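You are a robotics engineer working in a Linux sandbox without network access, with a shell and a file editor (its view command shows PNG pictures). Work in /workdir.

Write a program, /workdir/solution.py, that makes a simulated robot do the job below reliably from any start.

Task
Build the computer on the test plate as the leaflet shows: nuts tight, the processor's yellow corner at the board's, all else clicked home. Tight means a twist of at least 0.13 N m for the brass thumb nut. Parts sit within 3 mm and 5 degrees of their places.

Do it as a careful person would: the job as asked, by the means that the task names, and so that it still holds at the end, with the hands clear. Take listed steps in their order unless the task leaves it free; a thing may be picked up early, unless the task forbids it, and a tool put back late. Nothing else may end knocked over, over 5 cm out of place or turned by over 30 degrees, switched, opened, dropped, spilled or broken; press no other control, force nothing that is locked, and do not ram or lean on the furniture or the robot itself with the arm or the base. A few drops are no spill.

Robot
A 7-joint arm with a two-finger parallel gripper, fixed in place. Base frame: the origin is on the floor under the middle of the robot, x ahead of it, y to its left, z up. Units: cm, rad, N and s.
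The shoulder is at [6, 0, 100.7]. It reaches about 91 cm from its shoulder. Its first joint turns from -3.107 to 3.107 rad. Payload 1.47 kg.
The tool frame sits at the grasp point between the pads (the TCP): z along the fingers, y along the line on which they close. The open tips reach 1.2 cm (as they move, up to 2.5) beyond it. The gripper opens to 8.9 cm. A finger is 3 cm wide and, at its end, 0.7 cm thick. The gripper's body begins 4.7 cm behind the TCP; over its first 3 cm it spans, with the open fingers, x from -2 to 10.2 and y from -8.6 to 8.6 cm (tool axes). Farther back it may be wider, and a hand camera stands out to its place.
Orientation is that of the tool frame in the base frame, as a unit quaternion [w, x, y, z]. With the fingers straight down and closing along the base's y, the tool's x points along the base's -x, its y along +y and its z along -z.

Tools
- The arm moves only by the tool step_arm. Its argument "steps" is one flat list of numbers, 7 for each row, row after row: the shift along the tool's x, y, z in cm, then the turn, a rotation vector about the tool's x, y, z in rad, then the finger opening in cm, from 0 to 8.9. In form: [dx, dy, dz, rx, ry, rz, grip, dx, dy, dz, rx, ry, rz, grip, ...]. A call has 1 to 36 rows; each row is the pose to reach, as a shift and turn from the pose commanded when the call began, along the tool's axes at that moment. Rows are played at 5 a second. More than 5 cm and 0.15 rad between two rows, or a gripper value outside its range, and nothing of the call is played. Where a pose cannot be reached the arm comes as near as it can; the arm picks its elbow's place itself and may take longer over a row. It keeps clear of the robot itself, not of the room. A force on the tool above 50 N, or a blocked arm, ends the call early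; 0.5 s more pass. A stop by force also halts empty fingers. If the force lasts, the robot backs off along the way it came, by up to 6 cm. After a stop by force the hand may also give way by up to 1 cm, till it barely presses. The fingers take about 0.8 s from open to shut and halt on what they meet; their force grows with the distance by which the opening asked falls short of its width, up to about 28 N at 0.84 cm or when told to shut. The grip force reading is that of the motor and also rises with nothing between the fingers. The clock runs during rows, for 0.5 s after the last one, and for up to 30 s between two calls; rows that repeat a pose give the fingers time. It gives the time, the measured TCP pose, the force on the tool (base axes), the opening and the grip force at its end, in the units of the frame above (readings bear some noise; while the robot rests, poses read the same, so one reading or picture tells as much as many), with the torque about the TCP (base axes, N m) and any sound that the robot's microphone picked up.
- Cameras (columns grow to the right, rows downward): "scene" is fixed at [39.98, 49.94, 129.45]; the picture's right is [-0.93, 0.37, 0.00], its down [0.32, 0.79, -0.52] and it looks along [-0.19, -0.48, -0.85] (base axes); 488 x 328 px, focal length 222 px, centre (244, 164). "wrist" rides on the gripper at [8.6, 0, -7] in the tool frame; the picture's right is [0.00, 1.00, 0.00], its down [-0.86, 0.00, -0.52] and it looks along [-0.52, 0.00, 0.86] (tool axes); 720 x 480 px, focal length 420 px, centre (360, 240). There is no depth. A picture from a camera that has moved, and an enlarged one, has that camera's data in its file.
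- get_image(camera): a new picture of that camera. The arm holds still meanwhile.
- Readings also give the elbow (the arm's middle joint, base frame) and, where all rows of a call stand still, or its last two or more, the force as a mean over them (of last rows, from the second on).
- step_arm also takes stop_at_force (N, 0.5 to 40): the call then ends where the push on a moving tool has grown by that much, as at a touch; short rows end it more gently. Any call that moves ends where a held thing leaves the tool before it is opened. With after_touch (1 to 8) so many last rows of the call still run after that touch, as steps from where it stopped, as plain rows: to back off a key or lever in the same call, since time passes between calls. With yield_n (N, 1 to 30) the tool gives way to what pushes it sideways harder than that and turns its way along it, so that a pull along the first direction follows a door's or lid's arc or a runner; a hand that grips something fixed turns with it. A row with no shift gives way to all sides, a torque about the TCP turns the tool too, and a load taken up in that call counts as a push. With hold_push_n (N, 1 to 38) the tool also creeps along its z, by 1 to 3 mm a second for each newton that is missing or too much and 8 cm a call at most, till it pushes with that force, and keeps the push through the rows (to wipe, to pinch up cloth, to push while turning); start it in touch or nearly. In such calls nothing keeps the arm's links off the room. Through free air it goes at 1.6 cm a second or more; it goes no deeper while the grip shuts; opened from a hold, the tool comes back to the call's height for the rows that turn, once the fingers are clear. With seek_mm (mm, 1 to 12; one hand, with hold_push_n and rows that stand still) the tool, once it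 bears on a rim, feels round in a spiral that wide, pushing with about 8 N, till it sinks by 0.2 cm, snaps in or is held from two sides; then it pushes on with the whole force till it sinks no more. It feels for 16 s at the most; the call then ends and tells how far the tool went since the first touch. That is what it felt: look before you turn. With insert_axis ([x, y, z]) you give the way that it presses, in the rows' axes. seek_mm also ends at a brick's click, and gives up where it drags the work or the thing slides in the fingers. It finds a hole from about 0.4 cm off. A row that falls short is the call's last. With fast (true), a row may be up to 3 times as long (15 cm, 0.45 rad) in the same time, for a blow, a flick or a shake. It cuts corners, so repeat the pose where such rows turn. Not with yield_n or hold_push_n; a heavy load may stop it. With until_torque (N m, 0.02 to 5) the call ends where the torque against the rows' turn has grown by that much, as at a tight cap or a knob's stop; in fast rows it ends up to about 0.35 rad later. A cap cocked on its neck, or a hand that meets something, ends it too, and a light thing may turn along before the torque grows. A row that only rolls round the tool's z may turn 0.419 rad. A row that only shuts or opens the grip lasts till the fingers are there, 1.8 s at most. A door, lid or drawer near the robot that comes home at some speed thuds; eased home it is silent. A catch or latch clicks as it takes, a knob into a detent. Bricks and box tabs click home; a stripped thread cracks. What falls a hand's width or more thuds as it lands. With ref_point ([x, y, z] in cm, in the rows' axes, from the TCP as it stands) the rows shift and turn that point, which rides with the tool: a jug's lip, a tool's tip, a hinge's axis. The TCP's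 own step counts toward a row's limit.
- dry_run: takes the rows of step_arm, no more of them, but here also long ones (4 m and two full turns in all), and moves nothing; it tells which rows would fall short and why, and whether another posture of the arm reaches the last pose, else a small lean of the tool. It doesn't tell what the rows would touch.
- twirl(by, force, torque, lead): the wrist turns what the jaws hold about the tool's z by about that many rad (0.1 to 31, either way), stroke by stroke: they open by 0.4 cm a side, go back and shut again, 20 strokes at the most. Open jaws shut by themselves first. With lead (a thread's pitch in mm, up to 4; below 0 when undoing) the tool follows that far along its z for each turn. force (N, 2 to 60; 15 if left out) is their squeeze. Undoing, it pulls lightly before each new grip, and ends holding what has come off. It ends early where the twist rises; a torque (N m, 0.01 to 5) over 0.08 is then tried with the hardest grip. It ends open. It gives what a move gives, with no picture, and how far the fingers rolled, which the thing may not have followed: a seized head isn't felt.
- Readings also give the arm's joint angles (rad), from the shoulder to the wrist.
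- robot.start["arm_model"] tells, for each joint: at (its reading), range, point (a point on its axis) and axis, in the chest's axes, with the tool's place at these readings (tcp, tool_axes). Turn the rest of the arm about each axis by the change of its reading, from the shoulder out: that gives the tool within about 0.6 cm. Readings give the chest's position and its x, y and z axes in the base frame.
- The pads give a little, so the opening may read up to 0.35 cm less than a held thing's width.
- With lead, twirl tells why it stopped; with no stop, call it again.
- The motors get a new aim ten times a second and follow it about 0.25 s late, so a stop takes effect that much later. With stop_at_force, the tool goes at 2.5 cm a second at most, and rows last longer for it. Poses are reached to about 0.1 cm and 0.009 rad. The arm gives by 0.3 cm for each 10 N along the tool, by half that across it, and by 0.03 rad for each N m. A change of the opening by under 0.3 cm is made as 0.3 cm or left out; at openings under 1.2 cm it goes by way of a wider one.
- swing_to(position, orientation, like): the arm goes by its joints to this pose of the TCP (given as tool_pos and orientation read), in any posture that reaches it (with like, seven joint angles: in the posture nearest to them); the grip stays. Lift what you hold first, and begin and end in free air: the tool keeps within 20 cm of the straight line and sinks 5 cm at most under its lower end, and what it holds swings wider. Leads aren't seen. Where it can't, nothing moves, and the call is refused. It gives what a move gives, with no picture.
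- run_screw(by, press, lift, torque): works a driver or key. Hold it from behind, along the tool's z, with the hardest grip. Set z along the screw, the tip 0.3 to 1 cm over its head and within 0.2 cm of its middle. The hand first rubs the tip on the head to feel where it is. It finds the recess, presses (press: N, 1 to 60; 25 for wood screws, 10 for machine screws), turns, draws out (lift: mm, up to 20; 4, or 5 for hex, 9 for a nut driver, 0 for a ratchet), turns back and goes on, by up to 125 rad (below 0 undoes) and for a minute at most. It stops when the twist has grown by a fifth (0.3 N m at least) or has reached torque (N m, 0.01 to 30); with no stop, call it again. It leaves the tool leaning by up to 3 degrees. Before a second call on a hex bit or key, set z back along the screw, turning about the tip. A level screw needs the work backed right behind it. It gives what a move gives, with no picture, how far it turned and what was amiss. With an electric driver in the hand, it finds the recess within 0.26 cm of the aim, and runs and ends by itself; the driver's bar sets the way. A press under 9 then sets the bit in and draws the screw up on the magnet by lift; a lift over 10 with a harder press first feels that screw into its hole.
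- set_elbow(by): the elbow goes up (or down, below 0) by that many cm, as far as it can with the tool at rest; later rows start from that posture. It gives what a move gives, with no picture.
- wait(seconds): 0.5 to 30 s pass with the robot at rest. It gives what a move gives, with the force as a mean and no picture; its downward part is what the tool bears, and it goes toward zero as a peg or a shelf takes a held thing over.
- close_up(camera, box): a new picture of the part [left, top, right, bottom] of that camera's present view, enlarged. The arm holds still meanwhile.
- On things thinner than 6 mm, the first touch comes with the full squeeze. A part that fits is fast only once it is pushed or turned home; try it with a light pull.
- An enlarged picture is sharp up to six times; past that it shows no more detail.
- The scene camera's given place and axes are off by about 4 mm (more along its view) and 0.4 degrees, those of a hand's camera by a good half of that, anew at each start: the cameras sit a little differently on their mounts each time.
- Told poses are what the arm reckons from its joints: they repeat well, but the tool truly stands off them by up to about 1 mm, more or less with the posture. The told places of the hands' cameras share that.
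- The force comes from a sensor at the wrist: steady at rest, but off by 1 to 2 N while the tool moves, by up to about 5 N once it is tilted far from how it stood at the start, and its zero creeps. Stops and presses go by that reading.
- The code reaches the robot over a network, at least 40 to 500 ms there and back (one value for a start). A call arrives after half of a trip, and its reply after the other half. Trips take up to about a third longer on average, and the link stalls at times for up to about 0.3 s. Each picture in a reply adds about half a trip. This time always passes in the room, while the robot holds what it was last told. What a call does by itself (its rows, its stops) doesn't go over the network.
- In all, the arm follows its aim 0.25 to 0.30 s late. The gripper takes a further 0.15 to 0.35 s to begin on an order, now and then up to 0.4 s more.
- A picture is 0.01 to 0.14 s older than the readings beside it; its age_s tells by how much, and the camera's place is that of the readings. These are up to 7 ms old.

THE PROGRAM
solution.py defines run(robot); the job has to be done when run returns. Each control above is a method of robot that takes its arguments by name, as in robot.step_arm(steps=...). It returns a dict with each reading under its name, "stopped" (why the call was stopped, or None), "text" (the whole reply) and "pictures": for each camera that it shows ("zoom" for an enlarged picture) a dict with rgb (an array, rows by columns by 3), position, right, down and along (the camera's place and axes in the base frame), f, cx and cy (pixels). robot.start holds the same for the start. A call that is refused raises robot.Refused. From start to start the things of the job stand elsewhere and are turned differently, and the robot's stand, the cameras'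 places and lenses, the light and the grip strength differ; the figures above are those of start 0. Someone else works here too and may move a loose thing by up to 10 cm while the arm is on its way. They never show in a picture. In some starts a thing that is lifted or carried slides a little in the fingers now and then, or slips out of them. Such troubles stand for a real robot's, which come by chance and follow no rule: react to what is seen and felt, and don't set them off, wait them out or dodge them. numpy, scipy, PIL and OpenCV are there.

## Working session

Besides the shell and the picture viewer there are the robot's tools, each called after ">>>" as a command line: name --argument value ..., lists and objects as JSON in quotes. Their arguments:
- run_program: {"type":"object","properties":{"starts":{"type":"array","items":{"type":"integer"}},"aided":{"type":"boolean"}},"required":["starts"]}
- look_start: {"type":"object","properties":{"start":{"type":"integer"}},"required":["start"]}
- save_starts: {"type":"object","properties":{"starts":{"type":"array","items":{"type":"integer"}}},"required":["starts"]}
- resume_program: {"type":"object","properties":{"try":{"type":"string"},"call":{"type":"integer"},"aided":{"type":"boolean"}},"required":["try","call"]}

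Start 0 reads:
time: 0.0
tool_pos: [29.7, 44.07, 105.09]
orientation: [0.0, 0.001, 1.0, 0.0]
ft_force: [0.0, 0.0, 0.0]
wrist_torque: [0.0, 0.0, 0.0]
finger_gap: 8.88
grasp_force: 0.0
joint angles: [1.075, 0.072, 0.003, 1.717, 0.0, 1.354, -2.063]
elbow: [9.49, 6.41, 129.59]
chest position: [-0.02, 0.01, 100.7]
chest axes: [[1.0, -0.0004, 0.0], [0.0004, 1.0, 0.0], [0.0, 0.0, 1.0]]
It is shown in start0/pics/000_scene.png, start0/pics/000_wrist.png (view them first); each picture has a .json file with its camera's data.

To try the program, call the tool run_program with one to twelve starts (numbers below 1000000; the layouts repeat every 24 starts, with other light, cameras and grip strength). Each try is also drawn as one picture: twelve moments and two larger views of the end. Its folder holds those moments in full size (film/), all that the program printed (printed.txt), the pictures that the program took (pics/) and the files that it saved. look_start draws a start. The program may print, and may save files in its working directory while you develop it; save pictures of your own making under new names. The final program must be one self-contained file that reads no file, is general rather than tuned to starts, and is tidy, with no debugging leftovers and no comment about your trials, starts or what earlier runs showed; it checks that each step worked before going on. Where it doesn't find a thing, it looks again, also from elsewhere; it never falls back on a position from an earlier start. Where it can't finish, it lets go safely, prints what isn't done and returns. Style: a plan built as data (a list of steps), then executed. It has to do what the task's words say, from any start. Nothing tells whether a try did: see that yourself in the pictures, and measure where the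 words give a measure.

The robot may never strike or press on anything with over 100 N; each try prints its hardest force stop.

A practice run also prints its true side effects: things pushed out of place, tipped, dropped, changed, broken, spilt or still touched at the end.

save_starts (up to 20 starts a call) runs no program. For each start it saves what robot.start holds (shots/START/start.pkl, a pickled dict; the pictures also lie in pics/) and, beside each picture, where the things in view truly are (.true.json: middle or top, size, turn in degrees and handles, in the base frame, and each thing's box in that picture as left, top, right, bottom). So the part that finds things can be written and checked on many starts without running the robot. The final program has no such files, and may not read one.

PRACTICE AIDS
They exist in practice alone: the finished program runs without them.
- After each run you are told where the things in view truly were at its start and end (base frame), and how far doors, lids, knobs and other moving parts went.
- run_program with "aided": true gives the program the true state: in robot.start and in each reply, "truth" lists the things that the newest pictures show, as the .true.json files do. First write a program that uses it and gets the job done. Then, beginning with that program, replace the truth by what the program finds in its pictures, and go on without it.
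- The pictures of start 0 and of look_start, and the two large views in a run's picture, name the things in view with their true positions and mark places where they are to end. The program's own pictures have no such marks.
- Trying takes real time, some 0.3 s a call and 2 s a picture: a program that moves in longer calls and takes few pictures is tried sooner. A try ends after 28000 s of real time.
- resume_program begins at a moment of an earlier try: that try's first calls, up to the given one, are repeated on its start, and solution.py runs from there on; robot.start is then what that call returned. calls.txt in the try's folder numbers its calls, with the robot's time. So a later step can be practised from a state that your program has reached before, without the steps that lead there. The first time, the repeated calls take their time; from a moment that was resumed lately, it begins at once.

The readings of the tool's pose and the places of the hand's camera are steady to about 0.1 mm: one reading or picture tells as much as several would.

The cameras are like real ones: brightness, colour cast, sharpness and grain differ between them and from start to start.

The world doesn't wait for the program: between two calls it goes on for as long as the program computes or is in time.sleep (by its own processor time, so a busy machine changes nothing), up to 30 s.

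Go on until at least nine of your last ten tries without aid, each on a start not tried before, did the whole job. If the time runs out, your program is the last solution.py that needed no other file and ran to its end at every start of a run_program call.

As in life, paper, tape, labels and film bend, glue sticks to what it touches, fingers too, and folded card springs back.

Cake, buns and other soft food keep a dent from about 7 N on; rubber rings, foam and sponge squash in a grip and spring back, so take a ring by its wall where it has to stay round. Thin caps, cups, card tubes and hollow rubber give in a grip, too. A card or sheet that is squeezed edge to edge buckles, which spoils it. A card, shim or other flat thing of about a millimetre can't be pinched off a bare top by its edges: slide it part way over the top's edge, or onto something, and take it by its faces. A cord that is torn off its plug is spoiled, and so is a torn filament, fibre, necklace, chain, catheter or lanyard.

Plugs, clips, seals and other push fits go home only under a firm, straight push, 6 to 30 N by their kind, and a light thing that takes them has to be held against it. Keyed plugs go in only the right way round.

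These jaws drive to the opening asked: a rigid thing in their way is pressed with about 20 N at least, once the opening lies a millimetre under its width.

```bash
cd /workdir && ls -laR . | head -50 && cat start0/pics/*.json && nproc && free -g && python3 -c "import sys, numpy, scipy, cv2, PIL; print(sys.version, numpy.__version__, scipy.__version__, cv2.__version__, PIL.__version__)"
```

```text
.:
total 16
drwxr-xr-x  4 agent agent 4096 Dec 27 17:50 .
drwxr-xr-x 22 root  root  4096 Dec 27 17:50 ..
drwxr-xr-x  2 agent agent 4096 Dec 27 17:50 pics
drwxr-xr-x  3 agent agent 4096 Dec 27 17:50 start0

./pics:
total 8
drwxr-xr-x 2 agent agent 4096 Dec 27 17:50 .
drwxr-xr-x 4 agent agent 4096 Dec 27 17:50 ..

./start0:
total 12
drwxr-xr-x 3 agent agent 4096 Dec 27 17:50 .
drwxr-xr-x 4 agent agent 4096 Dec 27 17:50 ..
drwxr-xr-x 2 agent agent 4096 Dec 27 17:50 pics

./start0/pics:
total 704
drwxr-xr-x 2 agent agent   4096 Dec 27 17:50 .
drwxr-xr-x 3 agent agent   4096 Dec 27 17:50 ..
-rw-r--r-- 1 agent agent    196 Jan  1  1970 000_scene.json
-rw-r--r-- 1 agent agent 255711 Jan  1  1970 000_scene.png
-rw-r--r-- 1 agent agent    187 Jan  1  1970 000_wrist.json
-rw-r--r-- 1 agent agent 445550 Jan  1  1970 000_wrist.png
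{"position": [39.98, 49.94, 129.45], "right": [-0.9289, 0.3702, 0.0], "down": [0.3162, 0.7934, -0.5201], "along": [-0.1926, -0.4832, -0.8541], "f": 221.8, "cx": 244.0, "cy": 164.0, "age_s": 0.041}{"position": [21.11, 44.15, 112.12], "right": [-0.0, 1.0, 0.0003], "down": [0.856, -0.0002, 0.517], "along": [0.517, 0.0002, -0.856], "f": 420.1, "cx": 360.0, "cy": 240.0, "age_s": 0.016}2
               total        used        free      shared  buff/cache   available
Mem:               3           0           3           0           0           3
Swap:              0           0           0
3.13.15 (main, Aug  5 2026, 12:25:43) [GCC 15.3.0] 2.3.5 1.16.1 4.12.0 12.3.0
```

View /workdir/start0/pics/000_scene.png

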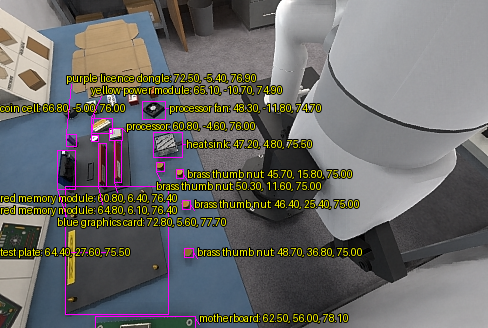

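View /workdir/start0/pics/000_wrist.png

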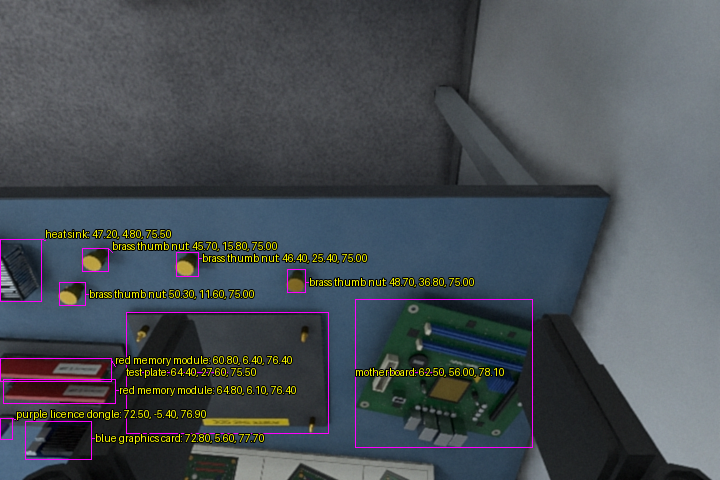

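>>> save_starts --starts '[0,1,2,3,4,5,6,7,8,9,10,11]'

```text
shots/0: start.pkl, pics/000_scene.true.json, pics/000_wrist.true.json
shots/1: start.pkl, pics/000_scene.true.json, pics/000_wrist.true.json
shots/2: start.pkl, pics/000_scene.true.json, pics/000_wrist.true.json
shots/3: start.pkl, pics/000_scene.true.json, pics/000_wrist.true.json
shots/4: start.pkl, pics/000_scene.true.json, pics/000_wrist.true.json
shots/5: start.pkl, pics/000_scene.true.json, pics/000_wrist.true.json
shots/6: start.pkl, pics/000_scene.true.json, pics/000_wrist.true.json
shots/7: start.pkl, pics/000_scene.true.json, pics/000_wrist.true.json
shots/8: start.pkl, pics/000_scene.true.json, pics/000_wrist.true.json
shots/9: start.pkl, pics/000_scene.true.json, pics/000_wrist.true.json
shots/10: start.pkl, pics/000_scene.true.json, pics/000_wrist.true.json
shots/11: start.pkl, pics/000_scene.true.json, pics/000_wrist.true.json
```

>>> look_start --start 1

```text
time: 0.0
tool_pos: [30.64, 39.72, 101.69]
orientation: [0.0, 0.0, 1.0, 0.001]
ft_force: [0.0, 0.0, 0.0]
wrist_torque: [0.0, 0.0, 0.0]
finger_gap: 8.87
grasp_force: 0.0
joint angles: [1.004, -0.037, 0.012, 1.939, 0.002, 1.237, -2.128]
elbow: [8.22, 3.6, 130.19]
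chest position: [-0.02, 0.0, 100.7]
chest axes: [[1.0, -0.0004, 0.0], [0.0004, 1.0, 0.0], [0.0, 0.0, 1.0]]
pictures: runs/002_start1/pics/000_scene.png, runs/002_start1/pics/000_wrist.png
```

```bash
cd /workdir && ls -R shots/0 runs && cat shots/0/pics/000_scene.true.json && echo && cat shots/0/pics/000_wrist.true.json && python3 -c "
import pickle
s=pickle.load(open('shots/0/start.pkl','rb'))
for k,v in s.items():
    if k=='pictures':
        for c,p in v.items(): print(c,{a:(b if a!='rgb' else b.shape) for a,b in p.items()})
    else: print(k,':',v)
"
```

```text
runs:
002_start1

runs/002_start1:
pics

runs/002_start1/pics:
000_scene.json
000_scene.png
000_wrist.json
000_wrist.png

shots/0:
pics
start.pkl

shots/0/pics:
000_scene.json
000_scene.png
000_scene.true.json
000_wrist.json
000_wrist.png
000_wrist.true.json
{"time_s": 0.0, "things": [{"name": "test plate", "centre": [64.4, 27.6, 75.5], "size": [23.0, 21.0, 3.0], "yaw": -91.0, "tilt": 0, "foot_top_z": [74.0, 77.0], "box": [65, 186, 168, 314]}, {"name": "motherboard", "centre": [62.5, 56.0, 78.1], "size": [21.0, 19.0, 3.2], "yaw": -108.0, "tilt": 0, "foot_top_z": [76.5, 79.7], "box": [95, 316, 195, 328]}, {"name": "processor", "centre": [60.8, -4.6, 76.0], "size": [3.8, 3.8, 0.4], "yaw": -94.0, "tilt": 0, "foot_top_z": [75.8, 76.2], "box": [109, 128, 122, 140]}, {"name": "brass thumb nut", "centre": [46.4, 25.4, 75.0], "size": [1.9, 1.9, 2.1], "yaw": -112.0, "tilt": 0, "foot_top_z": [74.0, 76.1], "box": [182, 200, 190, 209]}, {"name": "brass thumb nut", "centre": [48.7, 36.8, 75.0], "size": [1.9, 1.9, 2.1], "yaw": 104.0, "tilt": 0, "foot_top_z": [74.0, 76.1], "box": [184, 248, 193, 257]}, {"name": "brass thumb nut", "centre": [45.7, 15.8, 75.0], "size": [1.9, 1.9, 2.1], "yaw": 26.0, "tilt": 0, "foot_top_z":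 [74.0, 76.1], "box": [176, 169, 183, 178]}, {"name": "brass thumb nut", "centre": [50.3, 11.6, 75.0], "size": [1.9, 1.9, 2.1], "yaw": -136.0, "tilt": 0, "foot_top_z": [74.0, 76.1], "box": [156, 162, 164, 171]}, {"name": "coin cell", "centre": [66.8, -5.0, 76.0], "size": [2.0, 2.0, 0.3], "yaw": -94.0, "tilt": 0, "foot_top_z": [75.8, 76.1], "box": [91, 135, 98, 141]}, {"name": "heat sink", "centre": [47.2, 4.8, 75.5], "size": [8.6, 5.6, 3.0], "yaw": -1.0, "tilt": 0, "foot_top_z": [74.0, 77.0], "box": [153, 132, 182, 157]}, {"name": "processor fan", "centre": [48.3, -11.8, 74.7], "size": [5.0, 5.0, 1.5], "yaw": 123.0, "tilt": 0, "foot_top_z": [74.0, 75.5], "box": [142, 101, 165, 119]}, {"name": "red memory module", "centre": [60.8, 6.4, 76.4], "size": [13.3, 0.6, 3.2], "yaw": -94.0, "tilt": 0, "foot_top_z": [74.8, 78.0], "box": [114, 140, 121, 182]}, {"name": "red memory module", "centre": [64.8, 6.1, 76.4], "size": [13.3, 0.6, 3.2], "yaw": -94.0, "tilt": 0, "foot_top_z": [74.8, 78.0], "box": [98, 143, 106, 186]}, {"name": "yellow power module", "centre": [65.1, -10.7, 74.9], "size": [1.2, 5.2, 3.6], "yaw": -94.0, "tilt": 96, "foot_top_z": [74.0, 75.9], "box": [91, 118, 112, 133]}, {"name": "purple licence dongle", "centre": [72.5, -5.4, 76.9], "size": [1.7, 0.9, 4.2], "yaw": -94.0, "tilt": 0, "foot_top_z": [74.8, 79.0], "box": [66, 134, 76, 146]}, {"name": "blue graphics card", "centre": [72.8, 5.6, 77.7], "size": [1.0, 10.0, 5.8], "yaw": 176.0, "tilt": 1, "foot_top_z": [74.8, 80.6], "box": [57, 150, 75, 189]}]}
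{"time_s": 0.0, "things": [{"name": "test plate", "centre": [64.4, 27.6, 75.5], "size": [23.0, 21.0, 3.0], "yaw": -91.0, "tilt": 0, "foot_top_z": [74.0, 77.0], "box": [126, 312, 328, 433]}, {"name": "motherboard", "centre": [62.5, 56.0, 78.1], "size": [21.0, 19.0, 3.2], "yaw": -108.0, "tilt": 0, "foot_top_z": [76.5, 79.7], "box": [355, 299, 532, 447]}, {"name": "processor", "centre": [60.8, -4.6, 76.0], "size": [3.8, 3.8, 0.4], "yaw": -94.0, "tilt": 0, "foot_top_z": [75.8, 76.2]}, {"name": "brass thumb nut", "centre": [46.4, 25.4, 75.0], "size": [1.9, 1.9, 2.1], "yaw": -112.0, "tilt": 0, "foot_top_z": [74.0, 76.1], "box": [176, 252, 198, 276]}, {"name": "brass thumb nut", "centre": [48.7, 36.8, 75.0], "size": [1.9, 1.9, 2.1], "yaw": 104.0, "tilt": 0, "foot_top_z": [74.0, 76.1], "box": [287, 269, 305, 292]}, {"name": "brass thumb nut", "centre": [45.7, 15.8, 75.0], "size": [1.9, 1.9, 2.1], "yaw": 26.0, "tilt": 0, "foot_top_z": [74.0, 76.1], "box": [82, 248, 108, 271]}, {"name": "brass thumb nut", "centre": [50.3, 11.6, 75.0], "size": [1.9, 1.9, 2.1], "yaw": -136.0, "tilt": 0, "foot_top_z": [74.0, 76.1], "box": [59, 282, 85, 305]}, {"name": "coin cell", "centre": [66.8, -5.0, 76.0], "size": [2.0, 2.0, 0.3], "yaw": -94.0, "tilt": 0, "foot_top_z": [75.8, 76.1]}, {"name": "heat sink", "centre": [47.2, 4.8, 75.5], "size": [8.6, 5.6, 3.0], "yaw": -1.0, "tilt": 0, "foot_top_z": [74.0, 77.0], "box": [0, 239, 41, 301]}, {"name": "processor fan", "centre": [48.3, -11.8, 74.7], "size": [5.0, 5.0, 1.5], "yaw": 123.0, "tilt": 0, "foot_top_z": [74.0, 75.5]}, {"name": "red memory module", "centre": [60.8, 6.4, 76.4], "size": [13.3, 0.6, 3.2], "yaw": -94.0, "tilt": 0, "foot_top_z": [74.8, 78.0], "box": [0, 358, 111, 381]}, {"name": "red memory module", "centre": [64.8, 6.1, 76.4], "size":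 [13.3, 0.6, 3.2], "yaw": -94.0, "tilt": 0, "foot_top_z": [74.8, 78.0], "box": [3, 379, 115, 403]}, {"name": "yellow power module", "centre": [65.1, -10.7, 74.9], "size": [1.2, 5.2, 3.6], "yaw": -94.0, "tilt": 96, "foot_top_z": [74.0, 75.9]}, {"name": "purple licence dongle", "centre": [72.5, -5.4, 76.9], "size": [1.7, 0.9, 4.2], "yaw": -94.0, "tilt": 0, "foot_top_z": [74.8, 79.0], "box": [0, 418, 12, 439]}, {"name": "blue graphics card", "centre": [72.8, 5.6, 77.7], "size": [1.0, 10.0, 5.8], "yaw": 176.0, "tilt": 1, "foot_top_z": [74.8, 80.6], "box": [25, 421, 91, 459]}]}stopped : None
text : time: 0.0
tool_pos: [29.7, 44.07, 105.09]
orientation: [0.0, 0.001, 1.0, 0.0]
ft_force: [0.0, 0.0, 0.0]
wrist_torque: [0.0, 0.0, 0.0]
finger_gap: 8.88
grasp_force: 0.0
joint angles: [1.075, 0.072, 0.003, 1.717, 0.0, 1.354, -2.063]
elbow: [9.49, 6.41, 129.59]
chest position: [-0.02, 0.01, 100.7]
chest axes: [[1.0, -0.0004, 0.0], [0.0004, 1.0, 0.0], [0.0, 0.0, 1.0]]
time : 0.0
tool_pos : [29.7, 44.07, 105.09]
orientation : [0.0, 0.001, 1.0, 0.0]
ft_force : [0.0, 0.0, 0.0]
wrist_torque : [0.0, 0.0, 0.0]
finger_gap : 8.88
grasp_force : 0.0
joint angles : [1.075, 0.072, 0.003, 1.717, 0.0, 1.354, -2.063]
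elbow : [9.49, 6.41, 129.59]
chest position : [-0.02, 0.01, 100.7]
chest axes : [[1.0, -0.0004, 0.0], [0.0004, 1.0, 0.0], [0.0, 0.0, 1.0]]
scene {'position': array([ 39.98,  49.94, 129.45]), 'right': array([-0.9289,  0.3702,  0.    ]), 'down': array([ 0.3162,  0.7934, -0.5201]), 'along': array([-0.1926, -0.4832, -0.8541]), 'f': 221.8, 'cx': 244.0, 'cy': 164.0, 'age_s': 0.041, 'rgb': (328, 488, 3)}
wrist {'position': array([ 21.11,  44.15, 112.12]), 'right': array([-0.e+00,  1.e+00,  3.e-04]), 'down': array([ 8.56e-01, -2.00e-04,  5.17e-01]), 'along': array([ 5.17e-01,  2.00e-04, -8.56e-01]), 'f': 420.1, 'cx': 360.0, 'cy': 240.0, 'age_s': 0.016, 'rgb': (480, 720, 3)}
arm_model : {'at': [1.07512, 0.07086, 0.00262, 1.71671, -0.00017, 1.35385, -2.06315], 'range': [[-3.05433, 3.05433], [-2.02458, 2.05949], [-3.05433, 3.05433], [-0.05236, 3.15905], [-3.05433, 3.05433], [-1.65806, 3.10669], [-3.05433, 3.05433]], 'point': [[6.0, 0.0, 0.0], [6.0, 0.0, 0.0], [6.99, 1.82, 29.23], [9.47, 6.44, 28.85], [26.08, 37.37, 29.06], [26.08, 37.37, 29.06], [29.68, 44.07, 19.36]], 'axis': [[0.0, 0.0, 1.0], [-0.8796, 0.4756, 0.0], [0.0337, 0.0623, 0.9975], [-0.8809, 0.4733, 0.0002], [0.4622, 0.8603, -0.2151], [-0.8809, 0.4732, 0.0], [0.0001, 0.0001, -1.0]], 'slides': [False, False, False, False, False, False, False], 'tcp': [29.68, 44.07, 4.38], 'tool_axes': [[-1.0, 0.0006, -0.0001], [0.0006, 1.0, 0.0001], [0.0001, 0.0001, -1.0]]}
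```

View /workdir/runs/002_start1/pics/000_scene.png

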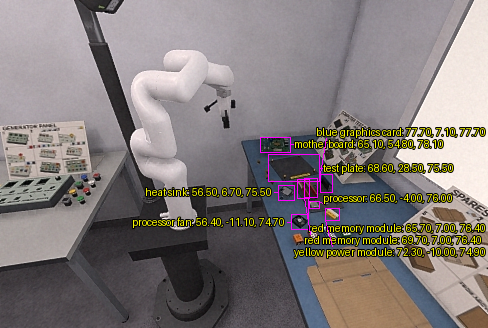

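View /workdir/runs/002_start1/pics/000_wrist.png

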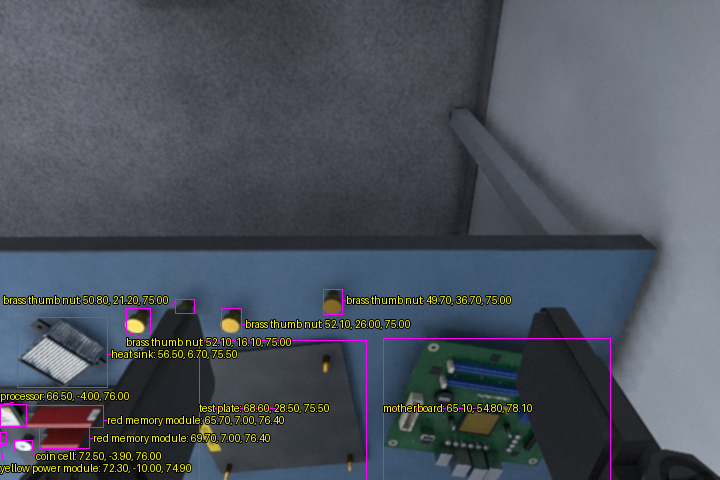

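>>> save_starts --starts '[12,13,14,15,16,17,18,19,20,21,22,23]'

```text
shots/12: start.pkl, pics/000_scene.true.json, pics/000_wrist.true.json
shots/13: start.pkl, pics/000_scene.true.json, pics/000_wrist.true.json
shots/14: start.pkl, pics/000_scene.true.json, pics/000_wrist.true.json
shots/15: start.pkl, pics/000_scene.true.json, pics/000_wrist.true.json
shots/16: start.pkl, pics/000_scene.true.json, pics/000_wrist.true.json
shots/17: start.pkl, pics/000_scene.true.json, pics/000_wrist.true.json
shots/18: start.pkl, pics/000_scene.true.json, pics/000_wrist.true.json
shots/19: start.pkl, pics/000_scene.true.json, pics/000_wrist.true.json
shots/20: start.pkl, pics/000_scene.true.json, pics/000_wrist.true.json
shots/21: start.pkl, pics/000_scene.true.json, pics/000_wrist.true.json
shots/22: start.pkl, pics/000_scene.true.json, pics/000_wrist.true.json
shots/23: start.pkl, pics/000_scene.true.json, pics/000_wrist.true.json
```

```bash
cd /workdir && mkdir -p view && python3 -c "
import pickle, numpy as np
from PIL import Image
for cam in ['scene','wrist']:
  for k in range(2):
    ims=[Image.fromarray(pickle.load(open(f'shots/{i}/start.pkl','rb'))['pictures'][cam]['rgb']).resize((488,328)) for i in range(12*k,12*k+12)]
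    M=Image.new('RGB',(488*4,328*3))
    for i,im in enumerate(ims): M.paste(im,(488*(i%4),328*(i//4)))
    M.save(f'view/m_{cam}{k}.png')
"
python3 -c "
import json,pickle
for i in range(24):
    s=pickle.load(open(f'/workdir/shots/{i}/start.pkl','rb'))
    print('==',i,s['tool_pos'],s['orientation'],s['chest position'],s['pictures']['scene']['position'],s['pictures']['wrist']['f'])
    T={}
    for c in ['scene','wrist']:
        for t in json.load(open(f'/workdir/shots/{i}/pics/000_{c}.true.json'))['things']:
            T[(t['name'],tuple(t['centre']))]=t
    if i<6:
      for t in T.values(): print('  ',t['name'],t['centre'],t['size'],t['yaw'],t['tilt'],t['foot_top_z'])
"
```

```text
== 0 [29.7, 44.07, 105.09] [0.0, 0.001, 1.0, 0.0] [-0.02, 0.01, 100.7] [ 39.98  49.94 129.45] 420.1
   test plate [64.4, 27.6, 75.5] [23.0, 21.0, 3.0] -91.0 0 [74.0, 77.0]
   motherboard [62.5, 56.0, 78.1] [21.0, 19.0, 3.2] -108.0 0 [76.5, 79.7]
   processor [60.8, -4.6, 76.0] [3.8, 3.8, 0.4] -94.0 0 [75.8, 76.2]
   brass thumb nut [46.4, 25.4, 75.0] [1.9, 1.9, 2.1] -112.0 0 [74.0, 76.1]
   brass thumb nut [48.7, 36.8, 75.0] [1.9, 1.9, 2.1] 104.0 0 [74.0, 76.1]
   brass thumb nut [45.7, 15.8, 75.0] [1.9, 1.9, 2.1] 26.0 0 [74.0, 76.1]
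   brass thumb nut [50.3, 11.6, 75.0] [1.9, 1.9, 2.1] -136.0 0 [74.0, 76.1]
   coin cell [66.8, -5.0, 76.0] [2.0, 2.0, 0.3] -94.0 0 [75.8, 76.1]
   heat sink [47.2, 4.8, 75.5] [8.6, 5.6, 3.0] -1.0 0 [74.0, 77.0]
   processor fan [48.3, -11.8, 74.7] [5.0, 5.0, 1.5] 123.0 0 [74.0, 75.5]
   red memory module [60.8, 6.4, 76.4] [13.3, 0.6, 3.2] -94.0 0 [74.8, 78.0]
   red memory module [64.8, 6.1, 76.4] [13.3, 0.6, 3.2] -94.0 0 [74.8, 78.0]
   yellow power module [65.1, -10.7, 74.9] [1.2, 5.2, 3.6] -94.0 96 [74.0, 75.9]
   purple licence dongle [72.5, -5.4, 76.9] [1.7, 0.9, 4.2] -94.0 0 [74.8, 79.0]
   blue graphics card [72.8, 5.6, 77.7] [1.0, 10.0, 5.8] 176.0 1 [74.8, 80.6]
== 1 [30.64, 39.72, 101.69] [0.0, 0.0, 1.0, 0.001] [-0.02, 0.0, 100.7] [ 22.02 -64.9  145.48] 420.1
   test plate [68.6, 28.5, 75.5] [23.0, 21.0, 3.0] -173.0 0 [74.0, 77.0]
   motherboard [65.1, 54.8, 78.1] [21.0, 19.0, 3.2] -102.0 0 [76.5, 79.7]
   processor [66.5, -4.0, 76.0] [3.8, 3.8, 0.4] -90.0 0 [75.8, 76.2]
   brass thumb nut [49.7, 36.7, 75.0] [1.9, 1.9, 2.1] 106.0 0 [74.0, 76.1]
   brass thumb nut [52.1, 26.0, 75.0] [1.9, 1.9, 2.1] -48.0 0 [74.0, 76.1]
   brass thumb nut [50.8, 21.2, 75.0] [1.9, 1.9, 2.1] -175.0 0 [74.0, 76.1]
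   brass thumb nut [52.1, 16.1, 75.0] [1.9, 1.9, 2.1] 38.0 0 [74.0, 76.1]
   coin cell [72.5, -3.9, 76.0] [2.0, 2.0, 0.3] -90.0 0 [75.8, 76.1]
   heat sink [56.5, 6.7, 75.5] [8.6, 5.6, 3.0] 38.0 0 [74.0, 77.0]
   processor fan [56.4, -11.1, 74.7] [5.0, 5.0, 1.5] -60.0 0 [74.0, 75.5]
   red memory module [65.7, 7.0, 76.4] [13.3, 0.6, 3.2] -90.0 0 [74.8, 78.0]
   red memory module [69.7, 7.0, 76.4] [13.3, 0.6, 3.2] -90.0 0 [74.8, 78.0]
   yellow power module [72.3, -10.0, 74.9] [1.2, 5.2, 3.6] -63.0 91 [74.0, 75.9]
   blue graphics card [77.7, 7.1, 77.7] [1.0, 10.0, 5.8] -180.0 0 [74.8, 80.6]
== 2 [45.28, 15.76, 106.23] [0.0, 0.0, 1.0, 0.001] [0.01, 0.01, 100.69] [  5.1  -64.96 129.5 ] 420.1
   test plate [59.1, 32.8, 75.5] [23.0, 21.0, 3.0] 90.0 0 [74.0, 77.0]
   motherboard [55.8, 62.1, 78.1] [21.0, 19.0, 3.2] -87.0 0 [76.5, 79.7]
   processor [57.3, -0.9, 76.0] [3.8, 3.8, 0.4] -98.0 0 [75.8, 76.2]
   brass thumb nut [51.3, 48.3, 75.0] [1.9, 1.9, 2.1] -34.0 0 [74.0, 76.1]
   brass thumb nut [36.6, 22.4, 75.0] [1.9, 1.9, 2.1] -13.0 0 [74.0, 76.1]
   brass thumb nut [41.8, 37.3, 75.0] [1.9, 1.9, 2.1] 62.0 0 [74.0, 76.1]
   brass thumb nut [42.2, 30.1, 75.0] [1.9, 1.9, 2.1] 20.0 0 [74.0, 76.1]
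   coin cell [63.3, -1.7, 76.0] [2.0, 2.0, 0.3] -98.0 0 [75.8, 76.1]
   heat sink [46.2, -2.6, 75.5] [8.6, 5.6, 3.0] -68.0 0 [74.0, 77.0]
   processor fan [40.9, 9.2, 74.7] [5.0, 5.0, 1.5] 13.0 0 [74.0, 75.5]
   red memory module [58.1, 10.1, 76.4] [13.3, 0.6, 3.2] -98.0 0 [74.8, 78.0]
   red memory module [62.1, 9.5, 76.4] [13.3, 0.6, 3.2] -98.0 0 [74.8, 78.0]
   yellow power module [63.9, -7.0, 75.0] [1.2, 5.2, 3.6] -98.0 89 [73.9, 76.1]
   purple licence dongle [68.9, -2.5, 76.9] [1.7, 0.9, 4.2] -98.0 0 [74.8, 79.0]
   blue graphics card [69.9, 8.5, 77.7] [1.0, 10.0, 5.8] 172.0 0 [74.8, 80.6]
   parts holder [63.8, 6.1, 75.3] [22.0, 17.0, 2.6] -98.0 0 [74.0, 76.6]
== 3 [23.74, 36.96, 99.1] [0.0, 0.0, 1.0, 0.0] [0.01, -0.01, 100.69] [ 22.   -64.92 145.46] 420.1
   test plate [61.0, 36.5, 75.5] [23.0, 21.0, 3.0] 173.0 0 [74.0, 77.0]
   motherboard [60.2, 65.5, 78.1] [21.0, 19.0, 3.2] -77.0 0 [76.5, 79.7]
   processor [57.5, 3.5, 76.0] [3.8, 3.8, 0.4] -89.0 0 [75.8, 76.2]
   brass thumb nut [43.9, 46.9, 75.0] [1.9, 1.9, 2.1] 140.0 0 [74.0, 76.1]
   brass thumb nut [41.1, 39.6, 75.0] [1.9, 1.9, 2.1] -16.0 0 [74.0, 76.1]
   brass thumb nut [38.8, 33.3, 75.0] [1.9, 1.9, 2.1] 163.0 0 [74.0, 76.1]
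   brass thumb nut [44.1, 24.3, 75.0] [1.9, 1.9, 2.1] -126.0 0 [74.0, 76.1]
   heat sink [42.1, 11.8, 75.5] [8.6, 5.6, 3.0] 167.0 0 [74.0, 77.0]
   processor fan [42.7, 3.1, 74.7] [5.0, 5.0, 1.5] 125.0 0 [74.0, 75.5]
   red memory module [56.6, 14.5, 76.4] [13.3, 0.6, 3.2] -89.0 0 [74.8, 78.0]
   red memory module [60.6, 14.5, 76.4] [13.3, 0.6, 3.2] -89.0 0 [74.8, 78.0]
   yellow power module [37.7, 21.0, 74.6] [1.2, 5.2, 3.6] 56.0 90 [74.0, 75.2]
   blue graphics card [68.6, 14.7, 77.7] [1.0, 10.0, 5.8] -179.0 0 [74.8, 80.6]
== 4 [46.2, 2.64, 99.96] [0.0, 0.0, 1.0, -0.002] [-0.0, -0.02, 100.71] [ 22.07  49.96 129.46] 420.1
   test plate [59.4, 38.7, 75.5] [23.0, 21.0, 3.0] -177.0 0 [74.0, 77.0]
   motherboard [44.6, 64.9, 78.1] [21.0, 19.0, 3.2] -88.0 0 [76.5, 79.7]
   processor [56.4, 3.1, 76.0] [3.8, 3.8, 0.4] -95.0 0 [75.8, 76.2]
   brass thumb nut [35.0, 43.8, 75.0] [1.9, 1.9, 2.1] -102.0 0 [74.0, 76.1]
   brass thumb nut [36.0, 34.0, 75.0] [1.9, 1.9, 2.1] 119.0 0 [74.0, 76.1]
   brass thumb nut [43.7, 27.6, 75.0] [1.9, 1.9, 2.1] 52.0 0 [74.0, 76.1]
   brass thumb nut [39.6, 25.3, 75.0] [1.9, 1.9, 2.1] -55.0 0 [74.0, 76.1]
   coin cell [62.4, 2.6, 76.0] [2.0, 2.0, 0.3] -95.0 0 [75.8, 76.1]
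   heat sink [42.7, 13.2, 75.5] [8.6, 5.6, 3.0] 178.0 0 [74.0, 77.0]
   processor fan [43.1, 5.4, 74.7] [5.0, 5.0, 1.5] 8.0 0 [74.0, 75.5]
   red memory module [56.7, 14.2, 76.4] [13.3, 0.6, 3.2] -95.0 0 [74.8, 78.0]
   red memory module [60.7, 13.8, 76.4] [13.3, 0.6, 3.2] -95.0 0 [74.8, 78.0]
   yellow power module [42.3, 38.6, 74.6] [1.2, 5.2, 3.6] 137.0 90 [74.0, 75.2]
   purple licence dongle [68.1, 2.2, 76.9] [1.7, 0.9, 4.2] -95.0 0 [74.8, 79.0]
   blue graphics card [68.6, 13.2, 77.7] [1.0, 10.0, 5.8] 175.0 0 [74.8, 80.6]
   fuse pack [48.8, -9.7, 74.9] [5.5, 3.0, 1.8] -94.0 0 [74.0, 75.8]
== 5 [41.35, 33.82, 105.37] [0.0, 0.0, 1.0, 0.0] [-0.01, -0.01, 100.7] [  5.08 -49.93 145.5 ] 420.1
   test plate [59.1, 27.2, 75.5] [23.0, 21.0, 3.0] -97.0 0 [74.0, 77.0]
   motherboard [54.8, 54.6, 78.1] [21.0, 19.0, 3.2] -110.0 0 [76.5, 79.7]
   processor [57.8, -7.3, 76.0] [3.8, 3.8, 0.4] -87.0 0 [75.8, 76.2]
   brass thumb nut [44.7, 24.1, 75.0] [1.9, 1.9, 2.1] -174.0 0 [74.0, 76.1]
   brass thumb nut [39.5, 28.9, 75.0] [1.9, 1.9, 2.1] 104.0 0 [74.0, 76.1]
   brass thumb nut [38.4, 21.0, 75.0] [1.9, 1.9, 2.1] 74.0 0 [74.0, 76.1]
   brass thumb nut [35.9, 14.4, 75.0] [1.9, 1.9, 2.1] -137.0 0 [74.0, 76.1]
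   coin cell [63.8, -7.0, 76.0] [2.0, 2.0, 0.3] -87.0 0 [75.8, 76.1]
   heat sink [42.0, 12.2, 75.5] [8.6, 5.6, 3.0] -94.0 0 [74.0, 77.0]
   processor fan [38.0, 2.0, 74.7] [5.0, 5.0, 1.5] -1.0 0 [74.0, 75.5]
   red memory module [56.5, 3.6, 76.4] [13.3, 0.6, 3.2] -87.0 0 [74.8, 78.0]
   red memory module [60.5, 3.8, 76.4] [13.3, 0.6, 3.2] -87.0 0 [74.8, 78.0]
   yellow power module [45.8, -1.6, 74.6] [1.2, 5.2, 3.6] 156.0 90 [74.0, 75.2]
   purple licence dongle [69.5, -6.7, 76.9] [1.7, 0.9, 4.2] -87.0 0 [74.8, 79.0]
   blue graphics card [68.5, 4.2, 77.7] [1.0, 10.0, 5.8] -177.0 0 [74.8, 80.6]
== 6 [46.3, -22.04, 102.9] [0.0, 0.0, 1.0, 0.0] [0.01, -0.01, 100.71] [  5.08  49.94 129.48] 420.1
== 7 [38.75, -5.27, 107.03] [-0.001, 0.001, 1.0, 0.001] [-0.0, 0.0, 100.7] [ 39.96 -49.88 129.51] 420.1
== 8 [40.46, -14.83, 102.73] [0.0, 0.0, 1.0, 0.0] [0.0, 0.0, 100.7] [ 22.03 -64.9  129.48] 420.1
== 9 [44.62, 29.32, 103.75] [0.0, 0.0, 1.0, 0.0] [-0.0, 0.0, 100.7] [  5.01 -49.9  145.48] 420.1
== 10 [38.36, -7.84, 108.46] [0.0, 0.0, 1.0, 0.0] [-0.01, 0.0, 100.69] [ 22.09 -64.95 129.48] 420.1
== 11 [37.4, 12.02, 104.57] [0.001, -0.001, 1.0, -0.001] [-0.01, 0.0, 100.7] [  5.09  50.   145.47] 420.1
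== 12 [43.75, -13.52, 99.29] [-0.001, 0.0, 1.0, 0.0] [0.02, 0.0, 100.69] [  5.1  -49.95 129.49] 420.1
== 13 [21.44, 37.39, 108.56] [0.0, 0.001, 1.0, 0.0] [0.0, 0.01, 100.72] [ 39.98  49.98 145.43] 420.1
== 14 [37.08, 35.58, 104.12] [0.0, 0.002, 1.0, 0.001] [-0.02, -0.01, 100.72] [  5.06 -49.91 129.49] 420.1
== 15 [47.4, 24.62, 101.85] [0.0, 0.0, 1.0, 0.0] [-0.0, -0.01, 100.7] [  5.07  64.95 145.47] 420.1
== 16 [39.06, 2.62, 107.52] [0.0, 0.0, 1.0, 0.0] [-0.0, -0.0, 100.68] [  5.02 -49.9  129.47] 420.1
== 17 [26.75, 35.77, 108.26] [0.0, 0.0, 1.0, 0.0] [-0.01, 0.0, 100.71] [  5.09 -64.94 129.49] 420.1
== 18 [44.12, 13.93, 104.15] [0.0, 0.0, 1.0, 0.0] [-0.01, 0.01, 100.73] [ 22.05  49.92 129.47] 420.1
== 19 [47.58, 24.24, 98.88] [0.0, 0.0, 1.0, 0.0] [-0.01, 0.0, 100.7] [ 22.05 -64.91 129.48] 420.1
== 20 [34.35, 15.51, 107.86] [0.0, 0.001, 1.0, 0.0] [0.01, -0.0, 100.69] [  5.08  64.93 129.48] 420.1
== 21 [36.8, 13.49, 103.39] [0.0, 0.0, 1.0, 0.0] [0.0, -0.01, 100.71] [ 40.02 -64.91 145.47] 420.1
== 22 [33.9, 39.28, 100.97] [-0.001, 0.0, 1.0, 0.0] [-0.01, 0.0, 100.69] [ 40.05 -49.9  129.49] 420.1
== 23 [45.54, -8.54, 100.12] [0.0, 0.0, 1.0, 0.0] [0.01, -0.01, 100.69] [  5.06  64.93 145.46] 420.1
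```

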